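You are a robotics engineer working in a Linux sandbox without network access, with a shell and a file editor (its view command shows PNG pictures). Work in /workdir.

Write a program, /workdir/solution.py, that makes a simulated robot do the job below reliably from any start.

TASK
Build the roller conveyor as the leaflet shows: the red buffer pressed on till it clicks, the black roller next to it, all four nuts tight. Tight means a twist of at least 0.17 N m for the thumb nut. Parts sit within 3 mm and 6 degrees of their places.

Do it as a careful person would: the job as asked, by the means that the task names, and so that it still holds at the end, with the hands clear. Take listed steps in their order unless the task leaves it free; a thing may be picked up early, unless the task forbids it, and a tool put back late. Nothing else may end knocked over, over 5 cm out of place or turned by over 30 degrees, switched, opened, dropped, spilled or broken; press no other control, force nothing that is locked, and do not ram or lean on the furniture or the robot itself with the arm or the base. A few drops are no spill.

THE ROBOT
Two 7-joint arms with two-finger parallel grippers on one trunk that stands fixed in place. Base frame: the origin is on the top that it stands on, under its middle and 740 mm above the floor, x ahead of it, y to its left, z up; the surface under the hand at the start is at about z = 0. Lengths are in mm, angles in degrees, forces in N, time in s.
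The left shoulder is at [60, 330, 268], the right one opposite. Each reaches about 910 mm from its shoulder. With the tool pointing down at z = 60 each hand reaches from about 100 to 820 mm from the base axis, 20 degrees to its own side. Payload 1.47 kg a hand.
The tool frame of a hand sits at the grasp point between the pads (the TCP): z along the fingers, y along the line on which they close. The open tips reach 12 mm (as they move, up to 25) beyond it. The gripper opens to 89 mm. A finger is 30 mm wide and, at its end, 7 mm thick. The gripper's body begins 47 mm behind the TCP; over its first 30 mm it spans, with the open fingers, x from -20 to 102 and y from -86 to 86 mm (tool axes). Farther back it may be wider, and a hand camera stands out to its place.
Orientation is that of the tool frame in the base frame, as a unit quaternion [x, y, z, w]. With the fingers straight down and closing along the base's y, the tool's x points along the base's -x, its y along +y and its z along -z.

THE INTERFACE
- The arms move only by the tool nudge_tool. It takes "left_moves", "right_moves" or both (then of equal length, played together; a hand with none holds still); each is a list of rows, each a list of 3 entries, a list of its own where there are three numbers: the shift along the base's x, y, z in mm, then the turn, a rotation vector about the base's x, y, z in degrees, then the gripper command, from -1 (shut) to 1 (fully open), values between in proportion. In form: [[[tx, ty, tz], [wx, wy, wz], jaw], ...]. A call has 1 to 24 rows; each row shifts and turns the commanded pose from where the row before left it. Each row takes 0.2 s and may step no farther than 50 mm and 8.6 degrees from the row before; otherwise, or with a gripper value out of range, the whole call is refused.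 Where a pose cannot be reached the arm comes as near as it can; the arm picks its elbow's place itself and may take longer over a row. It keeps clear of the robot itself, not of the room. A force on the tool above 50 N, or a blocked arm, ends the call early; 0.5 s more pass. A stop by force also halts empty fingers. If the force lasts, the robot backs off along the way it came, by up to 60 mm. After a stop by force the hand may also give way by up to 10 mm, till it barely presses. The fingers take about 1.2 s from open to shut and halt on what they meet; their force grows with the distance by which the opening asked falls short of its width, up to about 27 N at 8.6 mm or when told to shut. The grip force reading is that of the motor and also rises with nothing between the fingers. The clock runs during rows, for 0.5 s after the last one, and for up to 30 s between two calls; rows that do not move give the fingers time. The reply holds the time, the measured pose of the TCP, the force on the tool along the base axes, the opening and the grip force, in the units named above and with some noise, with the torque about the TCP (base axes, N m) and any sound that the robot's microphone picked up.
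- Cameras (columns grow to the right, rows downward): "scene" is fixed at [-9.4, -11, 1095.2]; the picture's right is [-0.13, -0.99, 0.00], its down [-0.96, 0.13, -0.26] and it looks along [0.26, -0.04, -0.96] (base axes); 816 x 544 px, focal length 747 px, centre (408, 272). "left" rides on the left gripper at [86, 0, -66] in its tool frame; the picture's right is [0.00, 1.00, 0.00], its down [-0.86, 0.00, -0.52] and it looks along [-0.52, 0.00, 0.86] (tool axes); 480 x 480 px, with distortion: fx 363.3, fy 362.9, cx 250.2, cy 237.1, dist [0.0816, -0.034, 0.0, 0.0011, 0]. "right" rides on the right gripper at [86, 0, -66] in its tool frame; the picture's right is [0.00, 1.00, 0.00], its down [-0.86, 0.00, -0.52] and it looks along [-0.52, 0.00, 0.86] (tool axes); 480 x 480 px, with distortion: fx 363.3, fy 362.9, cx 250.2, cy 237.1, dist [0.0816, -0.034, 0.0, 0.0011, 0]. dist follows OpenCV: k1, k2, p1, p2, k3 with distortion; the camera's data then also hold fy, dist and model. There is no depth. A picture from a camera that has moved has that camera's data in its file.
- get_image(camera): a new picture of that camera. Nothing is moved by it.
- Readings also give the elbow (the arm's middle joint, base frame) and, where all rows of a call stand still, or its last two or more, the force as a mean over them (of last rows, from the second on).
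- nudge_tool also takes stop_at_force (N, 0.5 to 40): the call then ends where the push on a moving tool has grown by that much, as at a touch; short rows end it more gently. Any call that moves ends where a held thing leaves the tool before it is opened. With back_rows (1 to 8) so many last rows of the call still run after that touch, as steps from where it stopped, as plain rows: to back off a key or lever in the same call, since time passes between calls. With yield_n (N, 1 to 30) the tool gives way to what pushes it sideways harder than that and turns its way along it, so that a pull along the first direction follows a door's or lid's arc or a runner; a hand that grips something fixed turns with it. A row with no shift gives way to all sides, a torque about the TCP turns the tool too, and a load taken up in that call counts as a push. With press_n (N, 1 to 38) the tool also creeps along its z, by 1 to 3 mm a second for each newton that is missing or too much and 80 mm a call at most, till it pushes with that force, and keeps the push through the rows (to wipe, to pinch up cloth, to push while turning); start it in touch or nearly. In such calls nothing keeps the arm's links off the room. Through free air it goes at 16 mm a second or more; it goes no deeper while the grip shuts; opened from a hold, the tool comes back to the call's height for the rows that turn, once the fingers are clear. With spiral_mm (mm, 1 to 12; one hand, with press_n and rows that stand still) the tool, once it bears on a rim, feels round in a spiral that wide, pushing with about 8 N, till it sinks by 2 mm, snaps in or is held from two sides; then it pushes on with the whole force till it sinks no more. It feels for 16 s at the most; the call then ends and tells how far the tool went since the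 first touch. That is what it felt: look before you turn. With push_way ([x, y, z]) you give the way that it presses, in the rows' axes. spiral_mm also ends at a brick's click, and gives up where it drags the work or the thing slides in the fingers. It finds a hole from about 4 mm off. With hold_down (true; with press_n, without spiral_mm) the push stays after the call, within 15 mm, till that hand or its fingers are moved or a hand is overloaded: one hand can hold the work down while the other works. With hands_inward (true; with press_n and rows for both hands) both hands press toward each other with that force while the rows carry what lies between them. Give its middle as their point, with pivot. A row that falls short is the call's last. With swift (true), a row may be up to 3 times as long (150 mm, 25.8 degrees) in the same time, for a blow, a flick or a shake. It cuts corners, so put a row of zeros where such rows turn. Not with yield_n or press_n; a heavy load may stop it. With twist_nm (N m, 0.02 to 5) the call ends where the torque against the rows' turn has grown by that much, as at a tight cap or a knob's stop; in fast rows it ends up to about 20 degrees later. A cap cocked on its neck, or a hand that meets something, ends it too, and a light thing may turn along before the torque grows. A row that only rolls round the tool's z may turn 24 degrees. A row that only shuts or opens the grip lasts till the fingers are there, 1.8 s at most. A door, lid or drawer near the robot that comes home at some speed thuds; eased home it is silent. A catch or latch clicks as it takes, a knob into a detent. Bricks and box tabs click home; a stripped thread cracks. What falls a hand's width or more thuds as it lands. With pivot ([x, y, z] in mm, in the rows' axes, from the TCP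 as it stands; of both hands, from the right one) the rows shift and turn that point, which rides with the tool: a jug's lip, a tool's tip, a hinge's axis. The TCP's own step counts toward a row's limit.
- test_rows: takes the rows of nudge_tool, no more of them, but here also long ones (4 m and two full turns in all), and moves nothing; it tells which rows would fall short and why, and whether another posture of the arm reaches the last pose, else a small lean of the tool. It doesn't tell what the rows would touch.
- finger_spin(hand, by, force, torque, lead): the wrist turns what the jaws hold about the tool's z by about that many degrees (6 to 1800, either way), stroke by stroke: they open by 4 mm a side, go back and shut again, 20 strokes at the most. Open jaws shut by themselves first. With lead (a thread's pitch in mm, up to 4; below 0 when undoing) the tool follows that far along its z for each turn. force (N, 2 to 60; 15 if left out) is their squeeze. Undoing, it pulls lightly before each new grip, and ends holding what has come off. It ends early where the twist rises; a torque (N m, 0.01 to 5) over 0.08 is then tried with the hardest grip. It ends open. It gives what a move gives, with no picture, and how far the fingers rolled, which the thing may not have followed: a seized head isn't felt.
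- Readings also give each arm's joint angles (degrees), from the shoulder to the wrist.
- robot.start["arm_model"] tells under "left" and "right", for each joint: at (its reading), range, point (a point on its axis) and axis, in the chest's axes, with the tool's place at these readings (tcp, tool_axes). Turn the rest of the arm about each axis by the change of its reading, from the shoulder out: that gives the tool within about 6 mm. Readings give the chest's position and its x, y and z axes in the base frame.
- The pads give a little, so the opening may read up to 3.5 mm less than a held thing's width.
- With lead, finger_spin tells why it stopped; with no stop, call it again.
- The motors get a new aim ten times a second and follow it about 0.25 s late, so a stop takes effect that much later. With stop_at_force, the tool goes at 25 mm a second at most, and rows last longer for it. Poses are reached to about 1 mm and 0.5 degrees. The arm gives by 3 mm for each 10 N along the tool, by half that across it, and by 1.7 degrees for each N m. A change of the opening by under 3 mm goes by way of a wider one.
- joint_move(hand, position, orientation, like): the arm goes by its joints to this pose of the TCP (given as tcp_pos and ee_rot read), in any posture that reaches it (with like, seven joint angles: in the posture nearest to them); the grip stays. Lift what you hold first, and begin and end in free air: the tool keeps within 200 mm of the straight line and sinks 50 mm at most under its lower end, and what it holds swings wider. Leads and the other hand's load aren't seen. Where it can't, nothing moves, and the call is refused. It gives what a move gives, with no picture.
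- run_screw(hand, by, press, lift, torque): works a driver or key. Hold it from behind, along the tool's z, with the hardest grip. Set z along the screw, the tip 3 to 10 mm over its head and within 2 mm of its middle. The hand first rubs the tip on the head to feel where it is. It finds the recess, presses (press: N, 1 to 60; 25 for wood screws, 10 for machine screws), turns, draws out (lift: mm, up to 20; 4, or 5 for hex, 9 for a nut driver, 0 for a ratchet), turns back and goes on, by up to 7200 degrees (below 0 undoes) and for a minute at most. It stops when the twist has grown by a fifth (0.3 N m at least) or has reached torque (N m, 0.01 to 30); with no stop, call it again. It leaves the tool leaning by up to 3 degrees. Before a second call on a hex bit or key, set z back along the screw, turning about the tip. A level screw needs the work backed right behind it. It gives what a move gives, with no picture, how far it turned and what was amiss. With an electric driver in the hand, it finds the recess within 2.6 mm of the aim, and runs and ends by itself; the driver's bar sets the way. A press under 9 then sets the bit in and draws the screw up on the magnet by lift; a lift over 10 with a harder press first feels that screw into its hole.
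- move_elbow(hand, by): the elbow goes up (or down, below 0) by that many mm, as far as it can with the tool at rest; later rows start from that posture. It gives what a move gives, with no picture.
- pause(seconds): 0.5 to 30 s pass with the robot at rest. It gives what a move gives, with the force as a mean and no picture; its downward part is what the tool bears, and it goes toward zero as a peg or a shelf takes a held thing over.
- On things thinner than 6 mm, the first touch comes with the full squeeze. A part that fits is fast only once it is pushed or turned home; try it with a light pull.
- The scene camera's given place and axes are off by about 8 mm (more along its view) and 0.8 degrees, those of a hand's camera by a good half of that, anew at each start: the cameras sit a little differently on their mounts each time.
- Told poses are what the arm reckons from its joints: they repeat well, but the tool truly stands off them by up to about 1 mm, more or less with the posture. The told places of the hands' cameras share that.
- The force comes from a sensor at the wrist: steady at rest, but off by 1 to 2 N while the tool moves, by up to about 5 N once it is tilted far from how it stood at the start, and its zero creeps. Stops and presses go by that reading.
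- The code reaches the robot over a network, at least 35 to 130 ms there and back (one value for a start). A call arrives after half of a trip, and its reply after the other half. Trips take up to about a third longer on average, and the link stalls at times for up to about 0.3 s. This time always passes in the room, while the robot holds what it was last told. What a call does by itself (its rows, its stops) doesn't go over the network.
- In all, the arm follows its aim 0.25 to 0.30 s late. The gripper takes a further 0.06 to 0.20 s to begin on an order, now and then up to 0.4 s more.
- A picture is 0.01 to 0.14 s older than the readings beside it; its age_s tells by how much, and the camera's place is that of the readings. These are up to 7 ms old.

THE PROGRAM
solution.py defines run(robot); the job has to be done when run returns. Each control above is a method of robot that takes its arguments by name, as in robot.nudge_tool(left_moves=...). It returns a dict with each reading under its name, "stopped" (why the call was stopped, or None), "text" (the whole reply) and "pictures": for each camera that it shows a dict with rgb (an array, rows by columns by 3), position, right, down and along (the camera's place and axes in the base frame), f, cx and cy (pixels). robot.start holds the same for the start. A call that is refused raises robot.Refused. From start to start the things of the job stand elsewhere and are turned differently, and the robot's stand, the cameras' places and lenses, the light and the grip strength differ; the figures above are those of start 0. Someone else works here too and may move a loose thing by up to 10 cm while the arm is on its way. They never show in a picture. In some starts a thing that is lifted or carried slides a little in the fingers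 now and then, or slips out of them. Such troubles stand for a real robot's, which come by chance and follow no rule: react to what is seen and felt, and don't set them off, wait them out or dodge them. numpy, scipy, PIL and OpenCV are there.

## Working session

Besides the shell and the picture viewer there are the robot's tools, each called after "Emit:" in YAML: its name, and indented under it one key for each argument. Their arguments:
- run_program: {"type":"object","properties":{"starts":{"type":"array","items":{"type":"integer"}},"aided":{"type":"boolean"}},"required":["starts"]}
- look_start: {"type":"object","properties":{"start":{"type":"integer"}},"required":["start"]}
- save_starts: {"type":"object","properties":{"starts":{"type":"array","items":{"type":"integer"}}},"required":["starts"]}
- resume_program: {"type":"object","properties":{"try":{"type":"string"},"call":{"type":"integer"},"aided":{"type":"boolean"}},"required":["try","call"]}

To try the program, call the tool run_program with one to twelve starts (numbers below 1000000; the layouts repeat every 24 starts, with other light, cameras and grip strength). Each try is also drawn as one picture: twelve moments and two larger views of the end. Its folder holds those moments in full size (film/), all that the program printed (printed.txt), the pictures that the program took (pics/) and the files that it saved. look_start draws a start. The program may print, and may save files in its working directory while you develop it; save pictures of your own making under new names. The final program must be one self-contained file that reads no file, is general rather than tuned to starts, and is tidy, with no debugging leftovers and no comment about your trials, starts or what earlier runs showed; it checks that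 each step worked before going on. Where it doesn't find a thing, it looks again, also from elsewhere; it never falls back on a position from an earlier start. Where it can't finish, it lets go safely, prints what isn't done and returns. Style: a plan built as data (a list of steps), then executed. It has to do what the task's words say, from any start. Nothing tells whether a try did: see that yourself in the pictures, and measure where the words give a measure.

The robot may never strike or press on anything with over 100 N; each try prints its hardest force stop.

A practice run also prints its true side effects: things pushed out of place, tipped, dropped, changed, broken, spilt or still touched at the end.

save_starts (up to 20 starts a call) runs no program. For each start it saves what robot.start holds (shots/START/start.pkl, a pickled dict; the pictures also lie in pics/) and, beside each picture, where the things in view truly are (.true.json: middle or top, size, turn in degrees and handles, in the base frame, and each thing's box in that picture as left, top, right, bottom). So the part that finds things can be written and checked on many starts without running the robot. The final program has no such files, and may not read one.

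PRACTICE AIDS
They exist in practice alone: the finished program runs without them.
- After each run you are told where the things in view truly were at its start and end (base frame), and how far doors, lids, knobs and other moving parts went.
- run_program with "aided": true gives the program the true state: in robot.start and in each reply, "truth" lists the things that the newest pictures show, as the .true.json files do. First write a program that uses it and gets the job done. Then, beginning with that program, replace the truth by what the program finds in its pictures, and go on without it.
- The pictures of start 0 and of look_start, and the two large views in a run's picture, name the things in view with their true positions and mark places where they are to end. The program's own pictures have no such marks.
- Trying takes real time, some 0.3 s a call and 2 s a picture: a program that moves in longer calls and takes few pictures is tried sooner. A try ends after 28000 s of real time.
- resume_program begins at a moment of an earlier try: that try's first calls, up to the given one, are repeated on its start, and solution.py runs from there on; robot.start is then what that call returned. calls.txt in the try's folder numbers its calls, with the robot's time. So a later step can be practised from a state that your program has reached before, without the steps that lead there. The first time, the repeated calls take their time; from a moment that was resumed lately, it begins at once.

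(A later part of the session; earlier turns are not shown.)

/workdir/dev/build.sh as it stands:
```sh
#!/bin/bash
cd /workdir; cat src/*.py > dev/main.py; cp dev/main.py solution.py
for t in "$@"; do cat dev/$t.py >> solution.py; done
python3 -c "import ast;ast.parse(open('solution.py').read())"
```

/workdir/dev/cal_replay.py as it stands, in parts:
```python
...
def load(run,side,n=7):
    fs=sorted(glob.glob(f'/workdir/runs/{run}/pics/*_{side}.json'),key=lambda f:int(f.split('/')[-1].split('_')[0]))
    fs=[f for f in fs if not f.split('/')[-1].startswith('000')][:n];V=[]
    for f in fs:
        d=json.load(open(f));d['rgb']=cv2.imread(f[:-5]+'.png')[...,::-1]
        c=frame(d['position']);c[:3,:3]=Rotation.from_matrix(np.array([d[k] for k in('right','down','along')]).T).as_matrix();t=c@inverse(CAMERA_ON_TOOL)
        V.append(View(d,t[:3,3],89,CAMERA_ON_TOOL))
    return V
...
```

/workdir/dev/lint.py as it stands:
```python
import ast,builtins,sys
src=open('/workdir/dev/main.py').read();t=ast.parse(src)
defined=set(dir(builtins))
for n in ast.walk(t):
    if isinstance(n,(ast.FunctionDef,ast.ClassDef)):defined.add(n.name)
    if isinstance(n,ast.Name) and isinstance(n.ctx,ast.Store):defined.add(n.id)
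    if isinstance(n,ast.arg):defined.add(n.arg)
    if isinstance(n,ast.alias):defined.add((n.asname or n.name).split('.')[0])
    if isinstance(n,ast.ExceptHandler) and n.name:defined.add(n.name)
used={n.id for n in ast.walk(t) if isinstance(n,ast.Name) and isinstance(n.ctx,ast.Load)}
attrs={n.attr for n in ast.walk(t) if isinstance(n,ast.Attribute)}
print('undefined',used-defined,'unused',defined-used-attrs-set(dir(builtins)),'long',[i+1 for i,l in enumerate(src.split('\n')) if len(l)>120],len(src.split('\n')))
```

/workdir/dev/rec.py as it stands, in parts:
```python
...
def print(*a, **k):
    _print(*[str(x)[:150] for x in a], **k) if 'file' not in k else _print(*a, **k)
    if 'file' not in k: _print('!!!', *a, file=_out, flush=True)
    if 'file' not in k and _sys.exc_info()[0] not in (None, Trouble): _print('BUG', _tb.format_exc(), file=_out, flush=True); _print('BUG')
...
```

Emit:
run_program:
  starts: [124,125,129]

```text
start 124: the program ran to its end; ended at 76 s after 41 calls; force stops 0; side effects: none; picture: runs/037_start124/film.png
truly, at the start (base frame, mm): leg sleeve middle [285.0, 265.0, 24.0], turned -71.0 degrees; leg sleeve middle [300.0, 380.0, 24.0], turned -71.0 degrees; leg sleeve middle [317.0, 331.0, 24.0], turned -71.0 degrees; leg sleeve middle [334.0, 282.0, 24.0], turned -71.0 degrees; side rail middle [388.0, -136.0, 11.0], turned -95.0 degrees; guide bar middle [407.0, 250.0, 7.0], turned -83.0 degrees; side rail middle [447.0, -106.0, 11.0], turned -94.0 degrees; guide bar middle [462.0, 229.0, 7.0], turned -94.0 degrees; steel roller middle [238.0, -168.0, 18.0], turned -83.0 degrees; steel roller middle [243.0, -210.0, 18.0], turned -83.0 degrees; steel roller middle [254.0, -293.0, 18.0], turned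 -83.0 degrees; steel roller middle [259.0, -335.0, 18.0], turned -83.0 degrees; steel roller middle [264.0, -377.0, 18.0], turned -83.0 degrees; brake roller middle [248.0, -252.0, 18.0], turned -83.0 degrees; thumb nut middle [202.0, 346.0, 17.0], turned -71.0 degrees; thumb nut middle [219.0, 297.0, 17.0], turned -71.0 degrees
truly, at the end (base frame, mm): leg sleeve middle [285.0, 265.0, 24.0], turned -71.0 degrees; leg sleeve middle [300.0, 380.0, 24.0], turned -71.0 degrees; leg sleeve middle [317.0, 331.0, 24.0], turned -71.0 degrees; leg sleeve middle [334.0, 282.0, 24.0], turned -71.0 degrees; side rail middle [388.0, -136.0, 11.0], turned -95.0 degrees; guide bar middle [407.0, 250.0, 7.0], turned -83.0 degrees; side rail middle [447.0, -106.0, 11.0], turned -94.0 degrees; guide bar middle [462.0, 229.0, 7.0], turned -94.0 degrees; steel roller middle [238.0, -168.0, 18.0], turned -83.0 degrees; steel roller middle [243.0, -210.0, 18.0], turned -83.0 degrees; steel roller middle [254.0, -293.0, 18.0], turned -83.0 degrees; steel roller middle [259.0, -335.0, 18.0], turned -83.0 degrees; steel roller middle [264.0, -377.0, 18.0], turned -83.0 degrees; brake roller middle [248.0, -252.0, 18.0], turned -83.0 degrees; thumb nut middle [202.0, 346.0, 17.0], turned -71.0 degrees; thumb nut middle [219.0, 297.0, 17.0], turned -71.0 degrees
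left over: []
[302.   44.8   0. ] -90.01 [ 0.7 -3.5  8. ]
[302.7  45.    0. ] -89.97 [ 7.9 -2.5  9.2]
missing: [] ["robot's feet", 'base plate', 'leaflet']

start 125: the program ran to its end; ended at 77 s after 41 calls; force stops 0; side effects: none; picture: runs/037_start125/film.png
truly, at the start (base frame, mm): leg sleeve middle [265.0, 271.0, 24.0], turned -68.0 degrees; leg sleeve middle [275.0, 387.0, 24.0], turned -68.0 degrees; leg sleeve middle [294.0, 338.0, 24.0], turned -68.0 degrees; leg sleeve middle [313.0, 290.0, 24.0], turned -68.0 degrees; side rail middle [420.0, -110.0, 11.0], turned -89.0 degrees; guide bar middle [438.0, 255.0, 7.0], turned -91.0 degrees; side rail middle [470.0, -155.0, 11.0], turned -92.0 degrees; guide bar middle [477.0, 218.0, 7.0], turned -90.0 degrees; steel roller middle [287.0, -187.0, 18.0], turned -82.0 degrees; steel roller middle [292.0, -229.0, 18.0], turned -82.0 degrees; steel roller middle [304.0, -312.0, 18.0], turned -82.0 degrees; steel roller middle [309.0, -354.0, 18.0], turned -82.0 degrees; steel roller middle [315.0, -395.0, 18.0], turned -82.0 degrees; brake roller middle [298.0, -270.0, 18.0], turned -82.0 degrees; thumb nut middle [178.0, 348.0, 17.0], turned -68.0 degrees; thumb nut middle [198.0, 300.0, 17.0], turned -68.0 degrees
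truly, at the end (base frame, mm): leg sleeve middle [265.0, 271.0, 24.0], turned -68.0 degrees; leg sleeve middle [275.0, 387.0, 24.0], turned -68.0 degrees; leg sleeve middle [294.0, 338.0, 24.0], turned -68.0 degrees; leg sleeve middle [313.0, 290.0, 24.0], turned -68.0 degrees; side rail middle [420.0, -110.0, 11.0], turned -89.0 degrees; guide bar middle [438.0, 255.0, 7.0], turned -91.0 degrees; side rail middle [470.0, -155.0, 11.0], turned -92.0 degrees; guide bar middle [477.0, 218.0, 7.0], turned -90.0 degrees; steel roller middle [287.0, -187.0, 18.0], turned -82.0 degrees; steel roller middle [292.0, -229.0, 18.0], turned -82.0 degrees; steel roller middle [304.0, -312.0, 18.0], turned -82.0 degrees; steel roller middle [309.0, -354.0, 18.0], turned -82.0 degrees; steel roller middle [315.0, -395.0, 18.0], turned -82.0 degrees; brake roller middle [298.0, -270.0, 18.0], turned -82.0 degrees; thumb nut middle [178.0, 348.0, 17.0], turned -68.0 degrees; thumb nut middle [198.0, 300.0, 17.0], turned -68.0 degrees
left over: []
[301.7  44.9   0. ] -90.05 [-2.5 -4.2  6.2]
[302.   44.8   0. ] -89.99 [ 1.6  3.1 -2.1]
missing: [] ["robot's feet", 'base plate', 'leaflet']

start 129: the program ran to its end; ended at 79 s after 41 calls; force stops 0; side effects: none; picture: runs/037_start129/film.png
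truly, at the start (base frame, mm): leg sleeve middle [286.0, 280.0, 24.0], turned -93.0 degrees; leg sleeve middle [343.0, 381.0, 24.0], turned -93.0 degrees; leg sleeve middle [340.0, 329.0, 24.0], turned -93.0 degrees; leg sleeve middle [338.0, 277.0, 24.0], turned -93.0 degrees; side rail middle [405.0, -108.0, 11.0], turned -97.0 degrees; guide bar middle [399.0, 244.0, 7.0], turned -92.0 degrees; side rail middle [457.0, -105.0, 11.0], turned -89.0 degrees; guide bar middle [464.0, 224.0, 7.0], turned -88.0 degrees; steel roller middle [222.0, -159.0, 18.0], turned -95.0 degrees; steel roller middle [218.0, -201.0, 18.0], turned -95.0 degrees; steel roller middle [211.0, -284.0, 18.0], turned -95.0 degrees; steel roller middle [207.0, -326.0, 18.0], turned -95.0 degrees; steel roller middle [203.0, -368.0, 18.0], turned -95.0 degrees; brake roller middle [214.0, -242.0, 18.0], turned -95.0 degrees; thumb nut middle [239.0, 386.0, 17.0], turned -93.0 degrees; thumb nut middle [237.0, 334.0, 17.0], turned -93.0 degrees
truly, at the end (base frame, mm): leg sleeve middle [286.0, 280.0, 24.0], turned -93.0 degrees; leg sleeve middle [343.0, 381.0, 24.0], turned -93.0 degrees; leg sleeve middle [340.0, 329.0, 24.0], turned -93.0 degrees; leg sleeve middle [338.0, 277.0, 24.0], turned -93.0 degrees; side rail middle [405.0, -108.0, 11.0], turned -97.0 degrees; guide bar middle [399.0, 244.0, 7.0], turned -92.0 degrees; side rail middle [457.0, -105.0, 11.0], turned -89.0 degrees; guide bar middle [464.0, 224.0, 7.0], turned -88.0 degrees; steel roller middle [222.0, -159.0, 18.0], turned -95.0 degrees; steel roller middle [218.0, -201.0, 18.0], turned -95.0 degrees; steel roller middle [211.0, -284.0, 18.0], turned -95.0 degrees; steel roller middle [207.0, -326.0, 18.0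], turned -95.0 degrees; steel roller middle [203.0, -368.0, 18.0], turned -95.0 degrees; brake roller middle [214.0, -242.0, 18.0], turned -95.0 degrees; thumb nut middle [239.0, 386.0, 17.0], turned -93.0 degrees; thumb nut middle [237.0, 334.0, 17.0], turned -93.0 degrees
left over: []
[302.   44.5   0. ] -89.98 [-3.7  2.3  5.7]
[301.6  45.1   0. ] -90.0 [  1.9  -3.  -10.8]
missing: [] ["robot's feet", 'base plate', 'leaflet']
```

```bash
cd /workdir && dev/build.sh; cp solution.py final_038.py; md5sum solution.py; tail -8 solution.py
```

```text
30a4018c1ec6b845aa2bf7fcf2fe5e8b  solution.py


def run(robot):
    builder = Builder(robot)
    undone = carry_out(builder, BUILDING)
    for step in TIDYING:
        undone += carry_out(builder, [step])
    print("Not done: " + "; ".join(step.name for step in undone) if undone else "The conveyor is built.")
```

```bash
cd /workdir && md5sum solution.py final_038.py && ls -t runs | head -5 && (cd dev; python3 lint.py) && diff final_029.py solution.py
```

```text
30a4018c1ec6b845aa2bf7fcf2fe5e8b  solution.py
30a4018c1ec6b845aa2bf7fcf2fe5e8b  final_038.py
037_start129
037_start124
037_start125
036_start131
036_start128
undefined set() unused {'_', 'run', '__init__'} long [] 1863
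880c880
<     def sightings(self, views, kind, rests, heights, least):
---
>     def sightings(self, views, kind, rests, heights, least, spread=ON_A_LEVEL):
882c882
<         found = [(refit([view], kind, lengthwise(spot, kind.slack)), view)
---
>         found = [(refit([view], kind, lengthwise(spot, kind.slack), spread), view)
891c891
<     def seek(self, views, kind):
---
>     def seek(self, views, kind, spread=ON_A_LEVEL):
894c894
<             for pose in self.sightings(views, kind, kind.rests[:1], (0,), 0.15):
---
>             for pose in self.sightings(views, kind, kind.rests[:1], (0,), 0.15, spread):
1105c1105
<     def screw_down(self, turn, pitch, torque):
---
>     def screw_down(self, turn, pitch, torque, squeeze):
1108c1108
<         self.read(self.robot.finger_spin(hand=self.side, by=turn, lead=pitch, torque=torque))
---
>         self.read(self.robot.finger_spin(hand=self.side, by=turn, lead=pitch, torque=torque, force=squeeze))
1119c1119
<     """The camera's place on the tool and the plate's pose that explain several views of the plate."""
---
>     """The camera's place on the tool and the plate's pose that explain several views of the plate, and how well."""
1129c1129
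<     for reach in (20, 12, 8, 4, 3, 2):
---
>     for reach in (60, 45, 30, 20, 12, 8, 4, 3, 2):
1135,1137c1135
<     if np.mean(np.abs(misses(values)) < 1.5) < 0.8:
<         raise Trouble("the views of the base plate don't agree")
<     return CAMERA_ON_TOOL @ frame(values[:3], values[3:6]), applied(values)
---
>     return CAMERA_ON_TOOL @ frame(values[:3], values[3:6]), applied(values), np.mean(np.abs(misses(values)) < 1.5)
1301c1299,1300
< TIGHT, FIRM = 0.2, 0.3  # N m: what a nut has to take, and the last twist, unless the fingers slip before it
---
> TIGHT, FIRM = 0.18, 0.25  # N m: what a nut has to take, and the last twists, unless the fingers slip before it
> LIGHT_SQUEEZE, HARDEST_SQUEEZE = 15, 60
1354a1354,1356
>     def knows_plate(self):
>         return not self.bench.missing(PLATE)
> 
1355a1358
>         """Finds the plate roughly: to a camera that isn't calibrated yet, it doesn't seem to lie on the table."""
1357,1358c1360,1361
<             self.bench.seek(self.look_round(stations), PLATE)
<             if not self.bench.missing(PLATE):
---
>             self.bench.seek(self.look_round(stations), PLATE, ANYHOW)
>             if self.knows_plate():
1363,1364c1366,1368
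<         arm = self.use(getattr(self, side))
<         plate = self.bench.all_of(PLATE)[0]
---
>         """Calibrates a camera on the plate, which also settles where its arrow points. If not, it is sought anew."""
>         arm, plate = self.use(getattr(self, side)), self.bench.all_of(PLATE)[0]
>         self.bench.fixed.remove(plate)
1368,1369c1372,1377
<         arm.mount, arm.plate = calibrated(views, plate.pose)
<         plate.pose = arm.plate
---
>         fits = [calibrated(views, level(x, y, 0, yaw_of(plate.pose) + turn)) for turn in (0, 180)]
>         mount, pose, agreement = max(fits, key=lambda result: result[2])
>         if agreement < 0.85:
>             raise Trouble("the views of the base plate don't agree")
>         arm.mount, arm.plate = mount, pose
>         self.bench.fixed.append(Thing(PLATE, pose))
1733c1741
<         """Runs a nut down, with the hand centred anew every two turns, till it is tight, and gives it a last twist."""
---
>         """Runs a nut down till it is tight, then firms it up. The hand is centred anew before each spin."""
1747c1755
<             if arm.screw_down(720, THREAD_PITCH, TIGHT):
---
>             if arm.screw_down(720, THREAD_PITCH, TIGHT, LIGHT_SQUEEZE):
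1751,1753c1759,1762
<         arm.move(goal, step=5, rest=1, stop_at_force=5)
<         arm.grip(0)
<         arm.attempt(goal @ frame(turn=(0, 0, 60)), turn_step=3, twist_nm=FIRM)
---
>         for _ in range(3):
>             arm.move(goal, step=5, rest=1, stop_at_force=5)
>             if arm.screw_down(240, THREAD_PITCH, FIRM, HARDEST_SQUEEZE):
>                 break
1803c1812
<     Step("find the base plate", Builder.find_plate),
---
>     Step("find the base plate", Builder.find_plate, test=Builder.knows_plate),
```

Emit:
run_program:
  starts: [136,137,138,139,140,141,142,143,144,145,146,147]

```text
start 136: the program ran to its end; ended at 1327 s after 457 calls; force stops 0; side effects: none; picture: runs/038_start136/film.png
truly, at the start (base frame, mm): leg sleeve middle [293.0, 281.0, 24.0], turned -88.0 degrees; leg sleeve middle [341.0, 387.0, 24.0], turned -88.0 degrees; leg sleeve middle [343.0, 335.0, 24.0], turned -88.0 degrees; leg sleeve middle [345.0, 283.0, 24.0], turned -88.0 degrees; side rail middle [418.0, -146.0, 11.0], turned -90.0 degrees; guide bar middle [422.0, 228.0, 7.0], turned -85.0 degrees; side rail middle [454.0, -160.0, 11.0], turned -90.0 degrees; guide bar middle [471.0, 194.0, 7.0], turned -92.0 degrees; steel roller middle [232.0, -202.0, 18.0], turned -73.0 degrees; steel roller middle [244.0, -242.0, 18.0], turned -73.0 degrees; steel roller middle [268.0, -322.0, 18.0], turned -73.0 degrees; steel roller middle [281.0, -362.0, 18.0], turned -73.0 degrees; steel roller middle [293.0, -402.0, 18.0], turned -73.0 degrees; brake roller middle [256.0, -282.0, 18.0], turned -73.0 degrees; thumb nut middle [237.0, 383.0, 17.0], turned -88.0 degrees; thumb nut middle [239.0, 331.0, 17.0], turned -88.0 degrees
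truly, at the end (base frame, mm): leg sleeve middle [348.0, 163.0, 23.0], turned -93.0 degrees; leg sleeve middle [257.0, -73.0, 23.0], turned -75.0 degrees; leg sleeve middle [256.0, 163.0, 23.0], turned -91.0 degrees; leg sleeve middle [348.0, -73.0, 23.0], turned -90.0 degrees; side rail middle [256.0, 45.0, 49.0], turned -90.0 degrees; guide bar middle [348.0, 44.0, 67.0], turned -90.0 degrees; side rail middle [348.0, 45.0, 49.0], turned -90.0 degrees; guide bar middle [256.0, 44.0, 67.0], turned -90.0 degrees; steel roller middle [302.0, -9.0, 54.0], turned -90.0 degrees; steel roller middle [302.0, 28.0, 54.0], turned -90.0 degrees; steel roller middle [302.0, 64.0, 54.0], turned -90.0 degrees; steel roller middle [302.0, 100.0, 54.0], turned -90.0 degrees; steel roller middle [302.0, 135.0, 54.0], turned -90.0 degrees; brake roller middle [302.0, -45.0, 54.0], turned -90.0 degrees; thumb nut middle [256.0, 163.0, 82.0], turned -111.0 degrees; thumb nut middle [348.0, -73.0, 82.0], turned -114.0 degrees
The conveyor is built.

start 137: the program ran to its end; ended at 1667 s after 600 calls; force stops 0; side effects: none; picture: runs/038_start137/film.png
truly, at the start (base frame, mm): leg sleeve middle [248.0, 223.0, 24.0], turned -61.0 degrees; leg sleeve middle [242.0, 339.0, 24.0], turned -61.0 degrees; leg sleeve middle [268.0, 293.0, 24.0], turned -61.0 degrees; leg sleeve middle [293.0, 248.0, 24.0], turned -61.0 degrees; side rail middle [406.0, -156.0, 11.0], turned -88.0 degrees; guide bar middle [392.0, 256.0, 7.0], turned -80.0 degrees; side rail middle [447.0, -133.0, 11.0], turned -90.0 degrees; guide bar middle [466.0, 225.0, 7.0], turned -87.0 degrees; steel roller middle [317.0, -140.0, 18.0], turned -93.0 degrees; steel roller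 middle [315.0, -181.0, 18.0], turned -93.0 degrees; steel roller middle [310.0, -265.0, 18.0], turned -93.0 degrees; steel roller middle [308.0, -307.0, 18.0], turned -93.0 degrees; steel roller middle [306.0, -349.0, 18.0], turned -93.0 degrees; brake roller middle [312.0, -223.0, 18.0], turned -93.0 degrees; thumb nut middle [151.0, 288.0, 17.0], turned -61.0 degrees; thumb nut middle [177.0, 242.0, 17.0], turned -61.0 degrees
truly, at the end (base frame, mm): leg sleeve middle [348.0, 162.0, 23.0], turned -52.0 degrees; leg sleeve middle [256.0, -73.0, 23.0], turned -71.0 degrees; leg sleeve middle [256.0, 163.0, 23.0], turned -55.0 degrees; leg sleeve middle [349.0, -73.0, 23.0], turned -55.0 degrees; side rail middle [256.0, 46.0, 49.0], turned -90.0 degrees; guide bar middle [348.0, 45.0, 67.0], turned -90.0 degrees; side rail middle [349.0, 45.0, 49.0], turned -90.0 degrees; guide bar middle [256.0, 44.0, 67.0], turned -90.0 degrees; steel roller middle [301.0, -9.0, 54.0], turned -90.0 degrees; steel roller middle [302.0, 27.0, 54.0], turned -90.0 degrees; steel roller middle [301.0, 63.0, 54.0], turned -90.0 degrees; steel roller middle [302.0, 99.0, 54.0], turned -90.0 degrees; steel roller middle [303.0, 135.0, 54.0], turned -90.0 degrees; brake roller middle [302.0, -45.0, 54.0], turned -90.0 degrees; thumb nut middle [256.0, -73.0, 82.0], turned -85.0 degrees; thumb nut middle [348.0, -73.0, 82.0], turned -85.0 degrees
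side rail 2 of 2 in its place: the side rail sits askew in the fingers
steel roller 4 of 5 in its place: the steel roller has fallen
The conveyor is built.

start 138: the program ran to its end; ended at 1512 s after 535 calls; force stops 0; side effects: none; picture: runs/038_start138/film.png
truly, at the start (base frame, mm): leg sleeve middle [217.0, 239.0, 24.0], turned -86.0 degrees; leg sleeve middle [261.0, 346.0, 24.0], turned -86.0 degrees; leg sleeve middle [265.0, 294.0, 24.0], turned -86.0 degrees; leg sleeve middle [269.0, 242.0, 24.0], turned -86.0 degrees; side rail middle [416.0, -83.0, 11.0], turned -87.0 degrees; guide bar middle [405.0, 268.0, 7.0], turned -87.0 degrees; side rail middle [460.0, -76.0, 11.0], turned -90.0 degrees; guide bar middle [464.0, 208.0, 7.0], turned -89.0 degrees; steel roller middle [274.0, -156.0, 18.0], turned -113.0 degrees; steel roller middle [258.0, -194.0, 18.0], turned -113.0 degrees; steel roller middle [226.0, -272.0, 18.0], turned -113.0 degrees; steel roller middle [210.0, -311.0, 18.0], turned -113.0 degrees; steel roller middle [193.0, -349.0, 18.0], turned -113.0 degrees; brake roller middle [242.0, -233.0, 18.0], turned -113.0 degrees; thumb nut middle [158.0, 338.0, 17.0], turned -86.0 degrees; thumb nut middle [162.0, 286.0, 17.0], turned -86.0 degrees
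truly, at the end (base frame, mm): leg sleeve middle [349.0, 163.0, 23.0], turned -91.0 degrees; leg sleeve middle [257.0, -73.0, 23.0], turned -76.0 degrees; leg sleeve middle [256.0, 164.0, 23.0], turned -103.0 degrees; leg sleeve middle [349.0, -73.0, 23.0], turned -91.0 degrees; side rail middle [256.0, 46.0, 49.0], turned -90.0 degrees; guide bar middle [257.0, 44.0, 67.0], turned -90.0 degrees; side rail middle [348.0, 46.0, 49.0], turned -90.0 degrees; guide bar middle [349.0, 44.0, 67.0], turned -90.0 degrees; steel roller middle [302.0, 100.0, 54.0], turned 90.0 degrees; steel roller middle [302.0, 136.0, 54.0], turned 90.0 degrees; steel roller middle [302.0, -9.0, 54.0], turned 90.0 degrees; steel roller middle [302.0, 28.0, 54.0], turned 90.0 degrees; steel roller middle [301.0, 64.0, 54.0], turned 90.0 degrees; brake roller middle [302.0, -45.0, 54.0], turned 90.0 degrees; thumb nut middle [256.0, 163.0, 82.0], turned -116.0 degrees; thumb nut middle [348.0, -73.0, 82.0], turned -116.0 degrees
The conveyor is built.

start 139: the program ran to its end; ended at 1446 s after 488 calls; force stops 0; side effects: none; picture: runs/038_start139/film.png
truly, at the start (base frame, mm): leg sleeve middle [307.0, 224.0, 24.0], turned -92.0 degrees; leg sleeve middle [363.0, 326.0, 24.0], turned -92.0 degrees; leg sleeve middle [361.0, 274.0, 24.0], turned -92.0 degrees; leg sleeve middle [359.0, 222.0, 24.0], turned -92.0 degrees; side rail middle [391.0, -114.0, 11.0], turned -98.0 degrees; guide bar middle [419.0, 206.0, 7.0], turned -90.0 degrees; side rail middle [462.0, -151.0, 11.0], turned -91.0 degrees; guide bar middle [464.0, 194.0, 7.0], turned -91.0 degrees; steel roller middle [215.0, -155.0, 18.0], turned -87.0 degrees; steel roller middle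 [218.0, -197.0, 18.0], turned -87.0 degrees; steel roller middle [223.0, -281.0, 18.0], turned -87.0 degrees; steel roller middle [225.0, -323.0, 18.0], turned -87.0 degrees; steel roller middle [228.0, -364.0, 18.0], turned -87.0 degrees; brake roller middle [220.0, -239.0, 18.0], turned -87.0 degrees; thumb nut middle [259.0, 330.0, 17.0], turned -92.0 degrees; thumb nut middle [257.0, 278.0, 17.0], turned -92.0 degrees
truly, at the end (base frame, mm): leg sleeve middle [349.0, -72.0, 23.0], turned -92.0 degrees; leg sleeve middle [257.0, -73.0, 23.0], turned -106.0 degrees; leg sleeve middle [257.0, 163.0, 23.0], turned -95.0 degrees; leg sleeve middle [349.0, 163.0, 23.0], turned -91.0 degrees; side rail middle [256.0, 46.0, 49.0], turned -90.0 degrees; guide bar middle [349.0, 45.0, 67.0], turned -90.0 degrees; side rail middle [348.0, 45.0, 49.0], turned -90.0 degrees; guide bar middle [256.0, 44.0, 67.0], turned -90.0 degrees; steel roller middle [302.0, 100.0, 54.0], turned -90.0 degrees; steel roller middle [303.0, 136.0, 54.0], turned -90.0 degrees; steel roller middle [303.0, -8.0, 54.0], turned -90.0 degrees; steel roller middle [302.0, 28.0, 54.0], turned -90.0 degrees; steel roller middle [302.0, 63.0, 54.0], turned -90.0 degrees; brake roller middle [302.0, -44.0, 54.0], turned -90.0 degrees; thumb nut middle [256.0, 163.0, 82.0], turned -113.0 degrees; thumb nut middle [348.0, -73.0, 82.0], turned -116.0 degrees
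The conveyor is built.

start 140: the program ran to its end; ended at 1641 s after 545 calls; force stops 0; side effects: none; picture: runs/038_start140/film.png
truly, at the start (base frame, mm): leg sleeve middle [244.0, 282.0, 24.0], turned -87.0 degrees; leg sleeve middle [290.0, 389.0, 24.0], turned -87.0 degrees; leg sleeve middle [293.0, 337.0, 24.0], turned -87.0 degrees; leg sleeve middle [296.0, 285.0, 24.0], turned -87.0 degrees; side rail middle [398.0, -118.0, 11.0], turned -96.0 degrees; guide bar middle [405.0, 248.0, 7.0], turned -89.0 degrees; side rail middle [448.0, -91.0, 11.0], turned -91.0 degrees; guide bar middle [474.0, 224.0, 7.0], turned -94.0 degrees; steel roller middle [236.0, -164.0, 18.0], turned -101.0 degrees; steel roller middle [228.0, -205.0, 18.0], turned -101.0 degrees; steel roller middle [212.0, -288.0, 18.0], turned -101.0 degrees; steel roller middle [204.0, -329.0, 18.0], turned -101.0 degrees; steel roller middle [195.0, -370.0, 18.0], turned -101.0 degrees; brake roller middle [220.0, -246.0, 18.0], turned -101.0 degrees; thumb nut middle [186.0, 383.0, 17.0], turned -87.0 degrees; thumb nut middle [189.0, 331.0, 17.0], turned -87.0 degrees
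truly, at the end (base frame, mm): leg sleeve middle [348.0, 163.0, 23.0], turned -92.0 degrees; leg sleeve middle [255.0, -73.0, 23.0], turned -80.0 degrees; leg sleeve middle [255.0, 163.0, 23.0], turned -98.0 degrees; side rail middle [256.0, 46.0, 49.0], turned -90.0 degrees; guide bar middle [348.0, 44.0, 67.0], turned -90.0 degrees; side rail middle [348.0, 45.0, 49.0], turned -90.0 degrees; guide bar middle [256.0, 45.0, 67.0], turned -90.0 degrees; steel roller middle [302.0, 100.0, 54.0], turned -91.0 degrees; steel roller middle [302.0, 136.0, 54.0], turned -90.0 degrees; steel roller middle [301.0, -8.0, 54.0], turned -90.0 degrees; steel roller middle [302.0, 28.0, 54.0], turned -90.0 degrees; steel roller middle [302.0, 63.0, 54.0], turned -90.0 degrees; brake roller middle [301.0, -45.0, 54.0], turned -90.0 degrees; thumb nut middle [348.0, 163.0, 82.0], turned -110.0 degrees; thumb nut middle [256.0, 163.0, 82.0], turned -112.0 degrees; peg board middle [240.0, 333.0, 9.0], turned -87.0 degrees
side rail 1 of 2 in its place: the side rail isn't where it was
The conveyor is built.

start 141: the program ran to its end; ended at 1634 s after 512 calls; force stops 0; side effects: none; picture: runs/038_start141/film.png
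truly, at the start (base frame, mm): leg sleeve middle [333.0, 261.0, 24.0], turned -85.0 degrees; leg sleeve middle [375.0, 369.0, 24.0], turned -85.0 degrees; leg sleeve middle [380.0, 318.0, 24.0], turned -85.0 degrees; leg sleeve middle [385.0, 266.0, 24.0], turned -85.0 degrees; side rail middle [406.0, -94.0, 11.0], turned -92.0 degrees; guide bar middle [447.0, 165.0, 7.0], turned -89.0 degrees; side rail middle [463.0, -110.0, 11.0], turned -88.0 degrees; guide bar middle [482.0, 200.0, 7.0], turned -90.0 degrees; steel roller middle [297.0, -191.0, 18.0], turned -91.0 degrees; steel roller middle [296.0, -233.0, 18.0], turned -91.0 degrees; steel roller middle [295.0, -317.0, 18.0], turned -91.0 degrees; steel roller middle [294.0, -359.0, 18.0], turned -91.0 degrees; steel roller middle [293.0, -401.0, 18.0], turned -91.0 degrees; brake roller middle [295.0, -275.0, 18.0], turned -91.0 degrees; thumb nut middle [272.0, 360.0, 17.0], turned -85.0 degrees; thumb nut middle [277.0, 308.0, 17.0], turned -85.0 degrees
truly, at the end (base frame, mm): leg sleeve middle [349.0, 163.0, 23.0], turned -95.0 degrees; leg sleeve middle [257.0, -73.0, 23.0], turned -110.0 degrees; leg sleeve middle [257.0, 163.0, 23.0], turned -96.0 degrees; leg sleeve middle [348.0, -73.0, 23.0], turned -95.0 degrees; side rail middle [256.0, 45.0, 49.0], turned -90.0 degrees; guide bar middle [348.0, 45.0, 67.0], turned -90.0 degrees; side rail middle [348.0, 45.0, 49.0], turned -90.0 degrees; guide bar middle [256.0, 44.0, 67.0], turned -90.0 degrees; steel roller middle [302.0, -8.0, 54.0], turned -90.0 degrees; steel roller middle [301.0, 28.0, 54.0], turned -90.0 degrees; steel roller middle [302.0, 64.0, 54.0], turned -90.0 degrees; steel roller middle [301.0, 100.0, 54.0], turned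 -90.0 degrees; steel roller middle [301.0, 136.0, 54.0], turned -90.0 degrees; brake roller middle [302.0, -45.0, 54.0], turned -90.0 degrees; thumb nut middle [256.0, 163.0, 82.0], turned -112.0 degrees; thumb nut middle [348.0, -73.0, 82.0], turned -114.0 degrees
The conveyor is built.

start 142: the program ran to its end; ended at 1433 s after 483 calls; force stops 0; side effects: none; picture: runs/038_start142/film.png
truly, at the start (base frame, mm): leg sleeve middle [248.0, 271.0, 24.0], turned -110.0 degrees; leg sleeve middle [332.0, 351.0, 24.0], turned -110.0 degrees; leg sleeve middle [315.0, 302.0, 24.0], turned -110.0 degrees; leg sleeve middle [297.0, 253.0, 24.0], turned -110.0 degrees; side rail middle [400.0, -143.0, 11.0], turned -94.0 degrees; guide bar middle [414.0, 249.0, 7.0], turned -83.0 degrees; side rail middle [467.0, -114.0, 11.0], turned -87.0 degrees; guide bar middle [472.0, 199.0, 7.0], turned -88.0 degrees; steel roller middle [251.0, -189.0, 18.0], turned -77.0 degrees; steel roller middle [261.0, -230.0, 18.0], turned -77.0 degrees; steel roller middle [279.0, -312.0, 18.0], turned -77.0 degrees; steel roller middle [288.0, -353.0, 18.0], turned -77.0 degrees; steel roller middle [297.0, -394.0, 18.0], turned -77.0 degrees; brake roller middle [270.0, -271.0, 18.0], turned -77.0 degrees; thumb nut middle [235.0, 387.0, 17.0], turned -110.0 degrees; thumb nut middle [217.0, 338.0, 17.0], turned -110.0 degrees
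truly, at the end (base frame, mm): leg sleeve middle [348.0, -74.0, 23.0], turned -120.0 degrees; leg sleeve middle [256.0, -73.0, 23.0], turned -90.0 degrees; leg sleeve middle [256.0, 162.0, 23.0], turned -106.0 degrees; leg sleeve middle [349.0, 163.0, 23.0], turned -106.0 degrees; side rail middle [348.0, 45.0, 49.0], turned -90.0 degrees; guide bar middle [349.0, 44.0, 67.0], turned -90.0 degrees; side rail middle [256.0, 45.0, 49.0], turned -90.0 degrees; guide bar middle [256.0, 45.0, 67.0], turned -90.0 degrees; steel roller middle [301.0, -8.0, 54.0], turned -90.0 degrees; steel roller middle [302.0, 28.0, 54.0], turned -90.0 degrees; steel roller middle [301.0, 63.0, 54.0], turned -90.0 degrees; steel roller middle [301.0, 99.0, 54.0], turned -90.0 degrees; steel roller middle [301.0, 136.0, 54.0], turned -90.0 degrees; brake roller middle [301.0, -45.0, 54.0], turned -90.0 degrees; thumb nut middle [348.0, 163.0, 82.0], turned -126.0 degrees; thumb nut middle [256.0, 163.0, 82.0], turned -132.0 degrees
The conveyor is built.

start 143: the program ran to its end; ended at 1393 s after 480 calls; force stops 0; side effects: none; picture: runs/038_start143/film.png
truly, at the start (base frame, mm): leg sleeve middle [257.0, 259.0, 24.0], turned -82.0 degrees; leg sleeve middle [294.0, 369.0, 24.0], turned -82.0 degrees; leg sleeve middle [301.0, 318.0, 24.0], turned -82.0 degrees; leg sleeve middle [309.0, 266.0, 24.0], turned -82.0 degrees; side rail middle [419.0, -133.0, 11.0], turned -89.0 degrees; guide bar middle [426.0, 177.0, 7.0], turned -88.0 degrees; side rail middle [469.0, -106.0, 11.0], turned -90.0 degrees; guide bar middle [469.0, 263.0, 7.0], turned -91.0 degrees; steel roller middle [221.0, -159.0, 18.0], turned -65.0 degrees; steel roller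 middle [238.0, -198.0, 18.0], turned -65.0 degrees; steel roller middle [273.0, -274.0, 18.0], turned -65.0 degrees; steel roller middle [290.0, -312.0, 18.0], turned -65.0 degrees; steel roller middle [308.0, -350.0, 18.0], turned -65.0 degrees; brake roller middle [256.0, -236.0, 18.0], turned -65.0 degrees; thumb nut middle [191.0, 354.0, 17.0], turned -82.0 degrees; thumb nut middle [198.0, 303.0, 17.0], turned -82.0 degrees
truly, at the end (base frame, mm): leg sleeve middle [348.0, 163.0, 23.0], turned -80.0 degrees; leg sleeve middle [256.0, -73.0, 23.0], turned -80.0 degrees; leg sleeve middle [257.0, 163.0, 23.0], turned -81.0 degrees; side rail middle [348.0, 45.0, 49.0], turned -90.0 degrees; guide bar middle [348.0, 45.0, 67.0], turned -90.0 degrees; side rail middle [256.0, 46.0, 49.0], turned -90.0 degrees; guide bar middle [256.0, 44.0, 67.0], turned -90.0 degrees; steel roller middle [302.0, -8.0, 54.0], turned -90.0 degrees; steel roller middle [302.0, 27.0, 54.0], turned -90.0 degrees; steel roller middle [302.0, 63.0, 54.0], turned -90.0 degrees; steel roller middle [302.0, 100.0, 54.0], turned -90.0 degrees; steel roller middle [302.0, 136.0, 54.0], turned -90.0 degrees; brake roller middle [302.0, -45.0, 54.0], turned -90.0 degrees; thumb nut middle [256.0, -73.0, 82.0], turned -99.0 degrees; thumb nut middle [256.0, 163.0, 82.0], turned -98.0 degrees; thumb nut middle [348.0, -73.0, 82.0], turned -100.0 degrees
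The conveyor is built.

start 144: the program ran to its end; ended at 1493 s after 502 calls; force stops 0; side effects: none; picture: runs/038_start144/film.png
truly, at the start (base frame, mm): leg sleeve middle [262.0, 231.0, 24.0], turned -86.0 degrees; leg sleeve middle [306.0, 339.0, 24.0], turned -86.0 degrees; leg sleeve middle [310.0, 287.0, 24.0], turned -86.0 degrees; leg sleeve middle [314.0, 235.0, 24.0], turned -86.0 degrees; side rail middle [412.0, -156.0, 11.0], turned -90.0 degrees; guide bar middle [423.0, 161.0, 7.0], turned -90.0 degrees; side rail middle [470.0, -76.0, 11.0], turned -87.0 degrees; guide bar middle [476.0, 222.0, 7.0], turned -87.0 degrees; steel roller middle [228.0, -185.0, 18.0], turned -62.0 degrees; steel roller middle [248.0, -222.0, 18.0], turned -62.0 degrees; steel roller middle [287.0, -296.0, 18.0], turned -62.0 degrees; steel roller middle [307.0, -333.0, 18.0], turned -62.0 degrees; steel roller middle [326.0, -370.0, 18.0], turned -62.0 degrees; brake roller middle [268.0, -259.0, 18.0], turned -62.0 degrees; thumb nut middle [202.0, 331.0, 17.0], turned -86.0 degrees; thumb nut middle [206.0, 279.0, 17.0], turned -86.0 degrees
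truly, at the end (base frame, mm): leg sleeve middle [349.0, 163.0, 23.0], turned -95.0 degrees; leg sleeve middle [256.0, -72.0, 23.0], turned -81.0 degrees; leg sleeve middle [256.0, 163.0, 23.0], turned -96.0 degrees; leg sleeve middle [348.0, -73.0, 23.0], turned -96.0 degrees; side rail middle [348.0, 45.0, 49.0], turned -90.0 degrees; guide bar middle [349.0, 44.0, 67.0], turned -90.0 degrees; side rail middle [257.0, 45.0, 49.0], turned -90.0 degrees; guide bar middle [256.0, 45.0, 67.0], turned -90.0 degrees; steel roller middle [302.0, -9.0, 54.0], turned -90.0 degrees; steel roller middle [302.0, 27.0, 54.0], turned -90.0 degrees; steel roller middle [302.0, 63.0, 54.0], turned -90.0 degrees; steel roller middle [302.0, 99.0, 54.0], turned -90.0 degrees; steel roller middle [302.0, 136.0, 54.0], turned -90.0 degrees; brake roller middle [302.0, -44.0, 54.0], turned -90.0 degrees; thumb nut middle [256.0, -73.0, 82.0], turned -114.0 degrees; thumb nut middle [256.0, 163.0, 82.0], turned -100.0 degrees
guide bar 1 of 2 in its place: something keeps the fingers from the guide bar
The conveyor is built.

start 145: the program ran to its end; ended at 1656 s after 617 calls; force stops 0; side effects: none; picture: runs/038_start145/film.png
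truly, at the start (base frame, mm): leg sleeve middle [303.0, 266.0, 24.0], turned -65.0 degrees; leg sleeve middle [307.0, 382.0, 24.0], turned -65.0 degrees; leg sleeve middle [328.0, 335.0, 24.0], turned -65.0 degrees; leg sleeve middle [350.0, 288.0, 24.0], turned -65.0 degrees; side rail middle [397.0, -137.0, 11.0], turned -97.0 degrees; guide bar middle [418.0, 231.0, 7.0], turned -86.0 degrees; side rail middle [461.0, -79.0, 11.0], turned -89.0 degrees; guide bar middle [469.0, 215.0, 7.0], turned -90.0 degrees; steel roller middle [253.0, -183.0, 18.0], turned -111.0 degrees; steel roller middle [238.0, -223.0, 18.0], turned -111.0 degrees; steel roller middle [208.0, -301.0, 18.0], turned -111.0 degrees; steel roller middle [193.0, -340.0, 18.0], turned -111.0 degrees; steel roller middle [178.0, -379.0, 18.0], turned -111.0 degrees; brake roller middle [223.0, -262.0, 18.0], turned -111.0 degrees; thumb nut middle [212.0, 339.0, 17.0], turned -65.0 degrees; thumb nut middle [234.0, 292.0, 17.0], turned -65.0 degrees
truly, at the end (base frame, mm): leg sleeve middle [348.0, 163.0, 23.0], turned -82.0 degrees; leg sleeve middle [256.0, -74.0, 23.0], turned -60.0 degrees; leg sleeve middle [257.0, 163.0, 23.0], turned -60.0 degrees; leg sleeve middle [348.0, -74.0, 23.0], turned -44.0 degrees; side rail middle [256.0, 46.0, 49.0], turned -90.0 degrees; guide bar middle [348.0, 44.0, 67.0], turned -90.0 degrees; side rail middle [348.0, 45.0, 49.0], turned -90.0 degrees; guide bar middle [257.0, 45.0, 67.0], turned -90.0 degrees; steel roller middle [303.0, 100.0, 54.0], turned 90.0 degrees; steel roller middle [302.0, 135.0, 54.0], turned 90.0 degrees; steel roller middle [302.0, -8.0, 54.0], turned 90.0 degrees; steel roller middle [303.0, 27.0, 54.0], turned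 90.0 degrees; steel roller middle [301.0, 64.0, 54.0], turned 90.0 degrees; brake roller middle [302.0, -45.0, 54.0], turned 90.0 degrees; thumb nut middle [256.0, -73.0, 82.0], turned -84.0 degrees; thumb nut middle [348.0, -73.0, 82.0], turned -85.0 degrees
side rail 2 of 2 in its place: the side rail isn't where it was
The conveyor is built.

start 146: the program ran to its end; ended at 1503 s after 505 calls; force stops 0; side effects: none; picture: runs/038_start146/film.png
truly, at the start (base frame, mm): leg sleeve middle [295.0, 289.0, 24.0], turned -76.0 degrees; leg sleeve middle [319.0, 403.0, 24.0], turned -76.0 degrees; leg sleeve middle [332.0, 352.0, 24.0], turned -76.0 degrees; leg sleeve middle [345.0, 302.0, 24.0], turned -76.0 degrees; side rail middle [390.0, -144.0, 11.0], turned -90.0 degrees; guide bar middle [414.0, 191.0, 7.0], turned -91.0 degrees; side rail middle [465.0, -76.0, 11.0], turned -89.0 degrees; guide bar middle [482.0, 200.0, 7.0], turned -90.0 degrees; steel roller middle [227.0, -148.0, 18.0], turned -104.0 degrees; steel roller middle [217.0, -189.0, 18.0], turned -104.0 degrees; steel roller middle [196.0, -270.0, 18.0], turned -104.0 degrees; steel roller middle [186.0, -311.0, 18.0], turned -104.0 degrees; steel roller middle [176.0, -352.0, 18.0], turned -104.0 degrees; brake roller middle [207.0, -229.0, 18.0], turned -104.0 degrees; thumb nut middle [218.0, 377.0, 17.0], turned -76.0 degrees; thumb nut middle [231.0, 326.0, 17.0], turned -76.0 degrees
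truly, at the end (base frame, mm): leg sleeve middle [348.0, 164.0, 23.0], turned -75.0 degrees; leg sleeve middle [256.0, 163.0, 23.0], turned -75.0 degrees; side rail middle [256.0, 46.0, 49.0], turned -90.0 degrees; guide bar middle [348.0, 45.0, 67.0], turned -90.0 degrees; side rail middle [348.0, 46.0, 49.0], turned -90.0 degrees; guide bar middle [256.0, 45.0, 67.0], turned -90.0 degrees; steel roller middle [302.0, 136.0, 54.0], turned -90.0 degrees; thumb nut middle [256.0, 163.0, 82.0], turned -95.0 degrees; thumb nut middle [348.0, 163.0, 82.0], turned -96.0 degrees; peg board middle [281.0, 339.0, 9.0], turned -76.0 degrees; roller cradle middle [200.0, -249.0, 12.0], turned -106.0 degrees; gripper frame middle [302.0, -910.0, 29.0], turned -90.0 degrees
The conveyor is built.

start 147: the program ran to its end; ended at 1685 s after 549 calls; force stops 0; side effects: none; picture: runs/038_start147/film.png
truly, at the start (base frame, mm): leg sleeve middle [310.0, 281.0, 24.0], turned -75.0 degrees; leg sleeve middle [333.0, 395.0, 24.0], turned -75.0 degrees; leg sleeve middle [347.0, 345.0, 24.0], turned -75.0 degrees; leg sleeve middle [360.0, 294.0, 24.0], turned -75.0 degrees; side rail middle [418.0, -129.0, 11.0], turned -87.0 degrees; guide bar middle [433.0, 189.0, 7.0], turned -95.0 degrees; side rail middle [462.0, -102.0, 11.0], turned -92.0 degrees; guide bar middle [480.0, 192.0, 7.0], turned -90.0 degrees; steel roller middle [296.0, -197.0, 18.0], turned -86.0 degrees; steel roller middle [299.0, -239.0, 18.0], turned -86.0 degrees; steel roller middle [304.0, -323.0, 18.0], turned -86.0 degrees; steel roller middle [307.0, -365.0, 18.0], turned -86.0 degrees; steel roller middle [309.0, -407.0, 18.0], turned -86.0 degrees; brake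 roller middle [301.0, -281.0, 18.0], turned -86.0 degrees; thumb nut middle [233.0, 368.0, 17.0], turned -75.0 degrees; thumb nut middle [246.0, 317.0, 17.0], turned -75.0 degrees
truly, at the end (base frame, mm): leg sleeve middle [348.0, 164.0, 23.0], turned -75.0 degrees; leg sleeve middle [256.0, 163.0, 23.0], turned -62.0 degrees; side rail middle [255.0, 46.0, 49.0], turned -90.0 degrees; guide bar middle [348.0, 44.0, 67.0], turned -90.0 degrees; side rail middle [348.0, 46.0, 49.0], turned -90.0 degrees; guide bar middle [255.0, 44.0, 67.0], turned -90.0 degrees; steel roller middle [303.0, 136.0, 54.0], turned -90.0 degrees; thumb nut middle [348.0, 163.0, 82.0], turned -87.0 degrees; thumb nut middle [256.0, 163.0, 82.0], turned -98.0 degrees; peg board middle [297.0, 332.0, 9.0], turned -74.0 degrees; roller cradle middle [303.0, -302.0, 12.0], turned -86.0 degrees; gripper frame middle [302.0, -910.0, 29.0], turned -90.0 degrees
steel roller 1 of 5 in its place: the steel roller has fallen
The conveyor is built.
```

```bash
cd /workdir && md5sum solution.py final_038.py runs/038_start136/solution.py && cat dev/ends.py && python3 dev/ends.py 038_start136 038_start137 038_start138 038_start139 038_start140 038_start141 && cp view/a.png view/ends_a.png && python3 dev/ends.py 038_start142 038_start143 038_start144 038_start145 038_start146 038_start147 && cp view/a.png view/ends_b.png; ls runs/038_start146/film; grep -n "open(\|import os\|pickle\|truth" solution.py
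```

```text
30a4018c1ec6b845aa2bf7fcf2fe5e8b  solution.py
30a4018c1ec6b845aa2bf7fcf2fe5e8b  final_038.py
30a4018c1ec6b845aa2bf7fcf2fe5e8b  runs/038_start136/solution.py
import sys,glob
from PIL import Image,ImageDraw
runs=sys.argv[1:];o=Image.new('RGB',(3*480,((len(runs)+2)//3)*305))
for i,r in enumerate(runs):
    f=sorted(glob.glob(f'/workdir/runs/{r}/film/*.png'))[-1];im=Image.open(f).convert('RGB').resize((480,300));ImageDraw.Draw(im).text((20,286),r,fill=(0,255,0))
    o.paste(im,(i%3*480,i//3*305))
o.save('/workdir/view/a.png')
00_0s.png
01_51s.png
02_117s.png
03_155s.png
04_222s.png
05_311s.png
06_432s.png
07_593s.png
08_864s.png
09_1068s.png
10_1329s.png
11_1503s.png
```

View /workdir/view/ends_a.png

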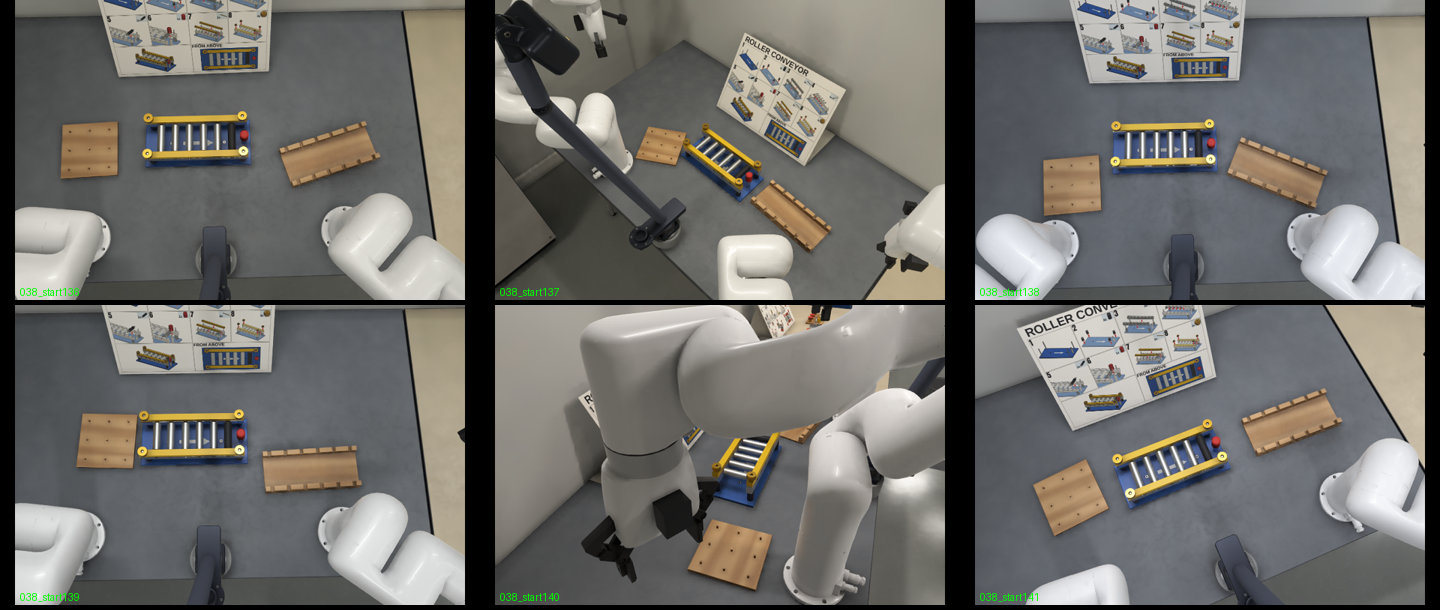

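View /workdir/view/ends_b.png

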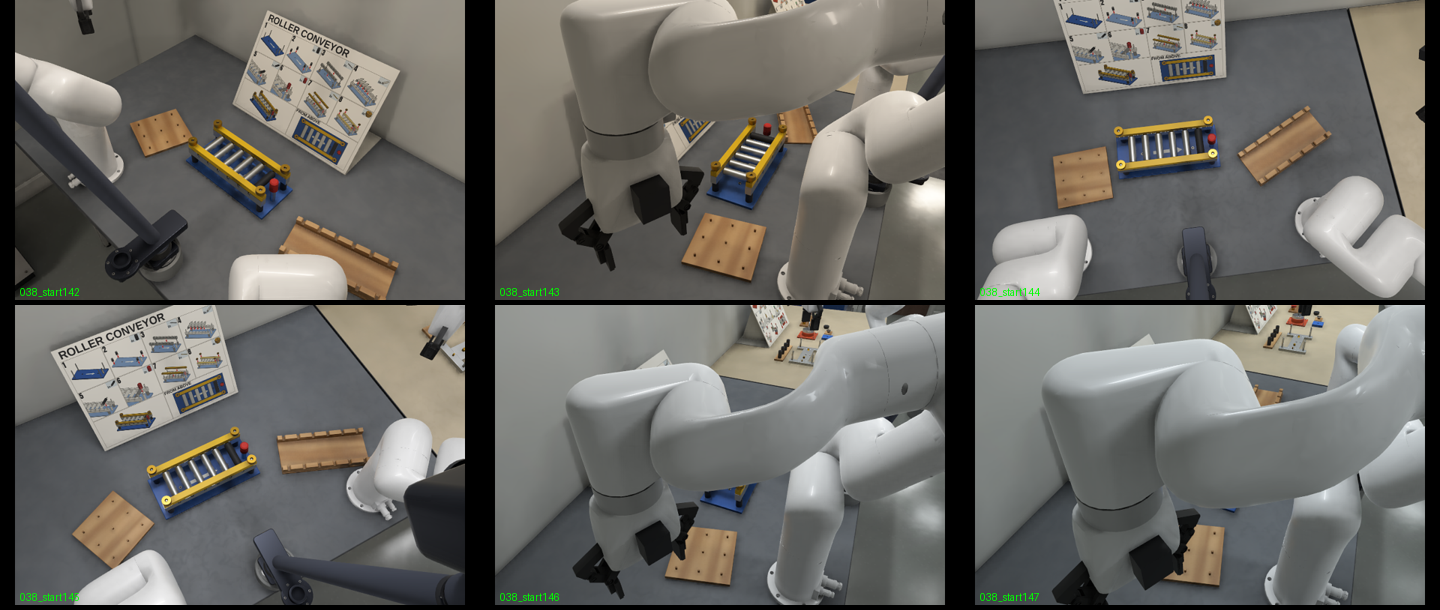

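```bash
cd /workdir && python3 - <<'E'
import cv2,glob,json,numpy as np
rows=[]
for s in (140,146,147):
    fs=sorted(glob.glob(f'runs/038_start{s}/pics/*_left.json'),key=lambda f:int(f.split('/')[-1].split('_')[0]))
    near=[f for f in fs if abs(json.load(open(f))['position'][2]-220)<8][-4:]
    pick=near+[fs[-1]]
    print(s,[f.split('/')[-1] for f in pick])
    rows.append(np.hstack([cv2.resize(cv2.imread(f[:-5]+'.png'),(360,360),interpolation=cv2.INTER_AREA) for f in pick]))
cv2.imwrite('view/ends_c.png',np.vstack(rows))
E
```

```text
140 ['498_left.json', '524_left.json', '549_left.json', '574_left.json', '585_left.json']
146 ['454_left.json', '484_left.json', '509_left.json', '534_left.json', '545_left.json']
147 ['504_left.json', '533_left.json', '565_left.json', '593_left.json', '604_left.json']
```

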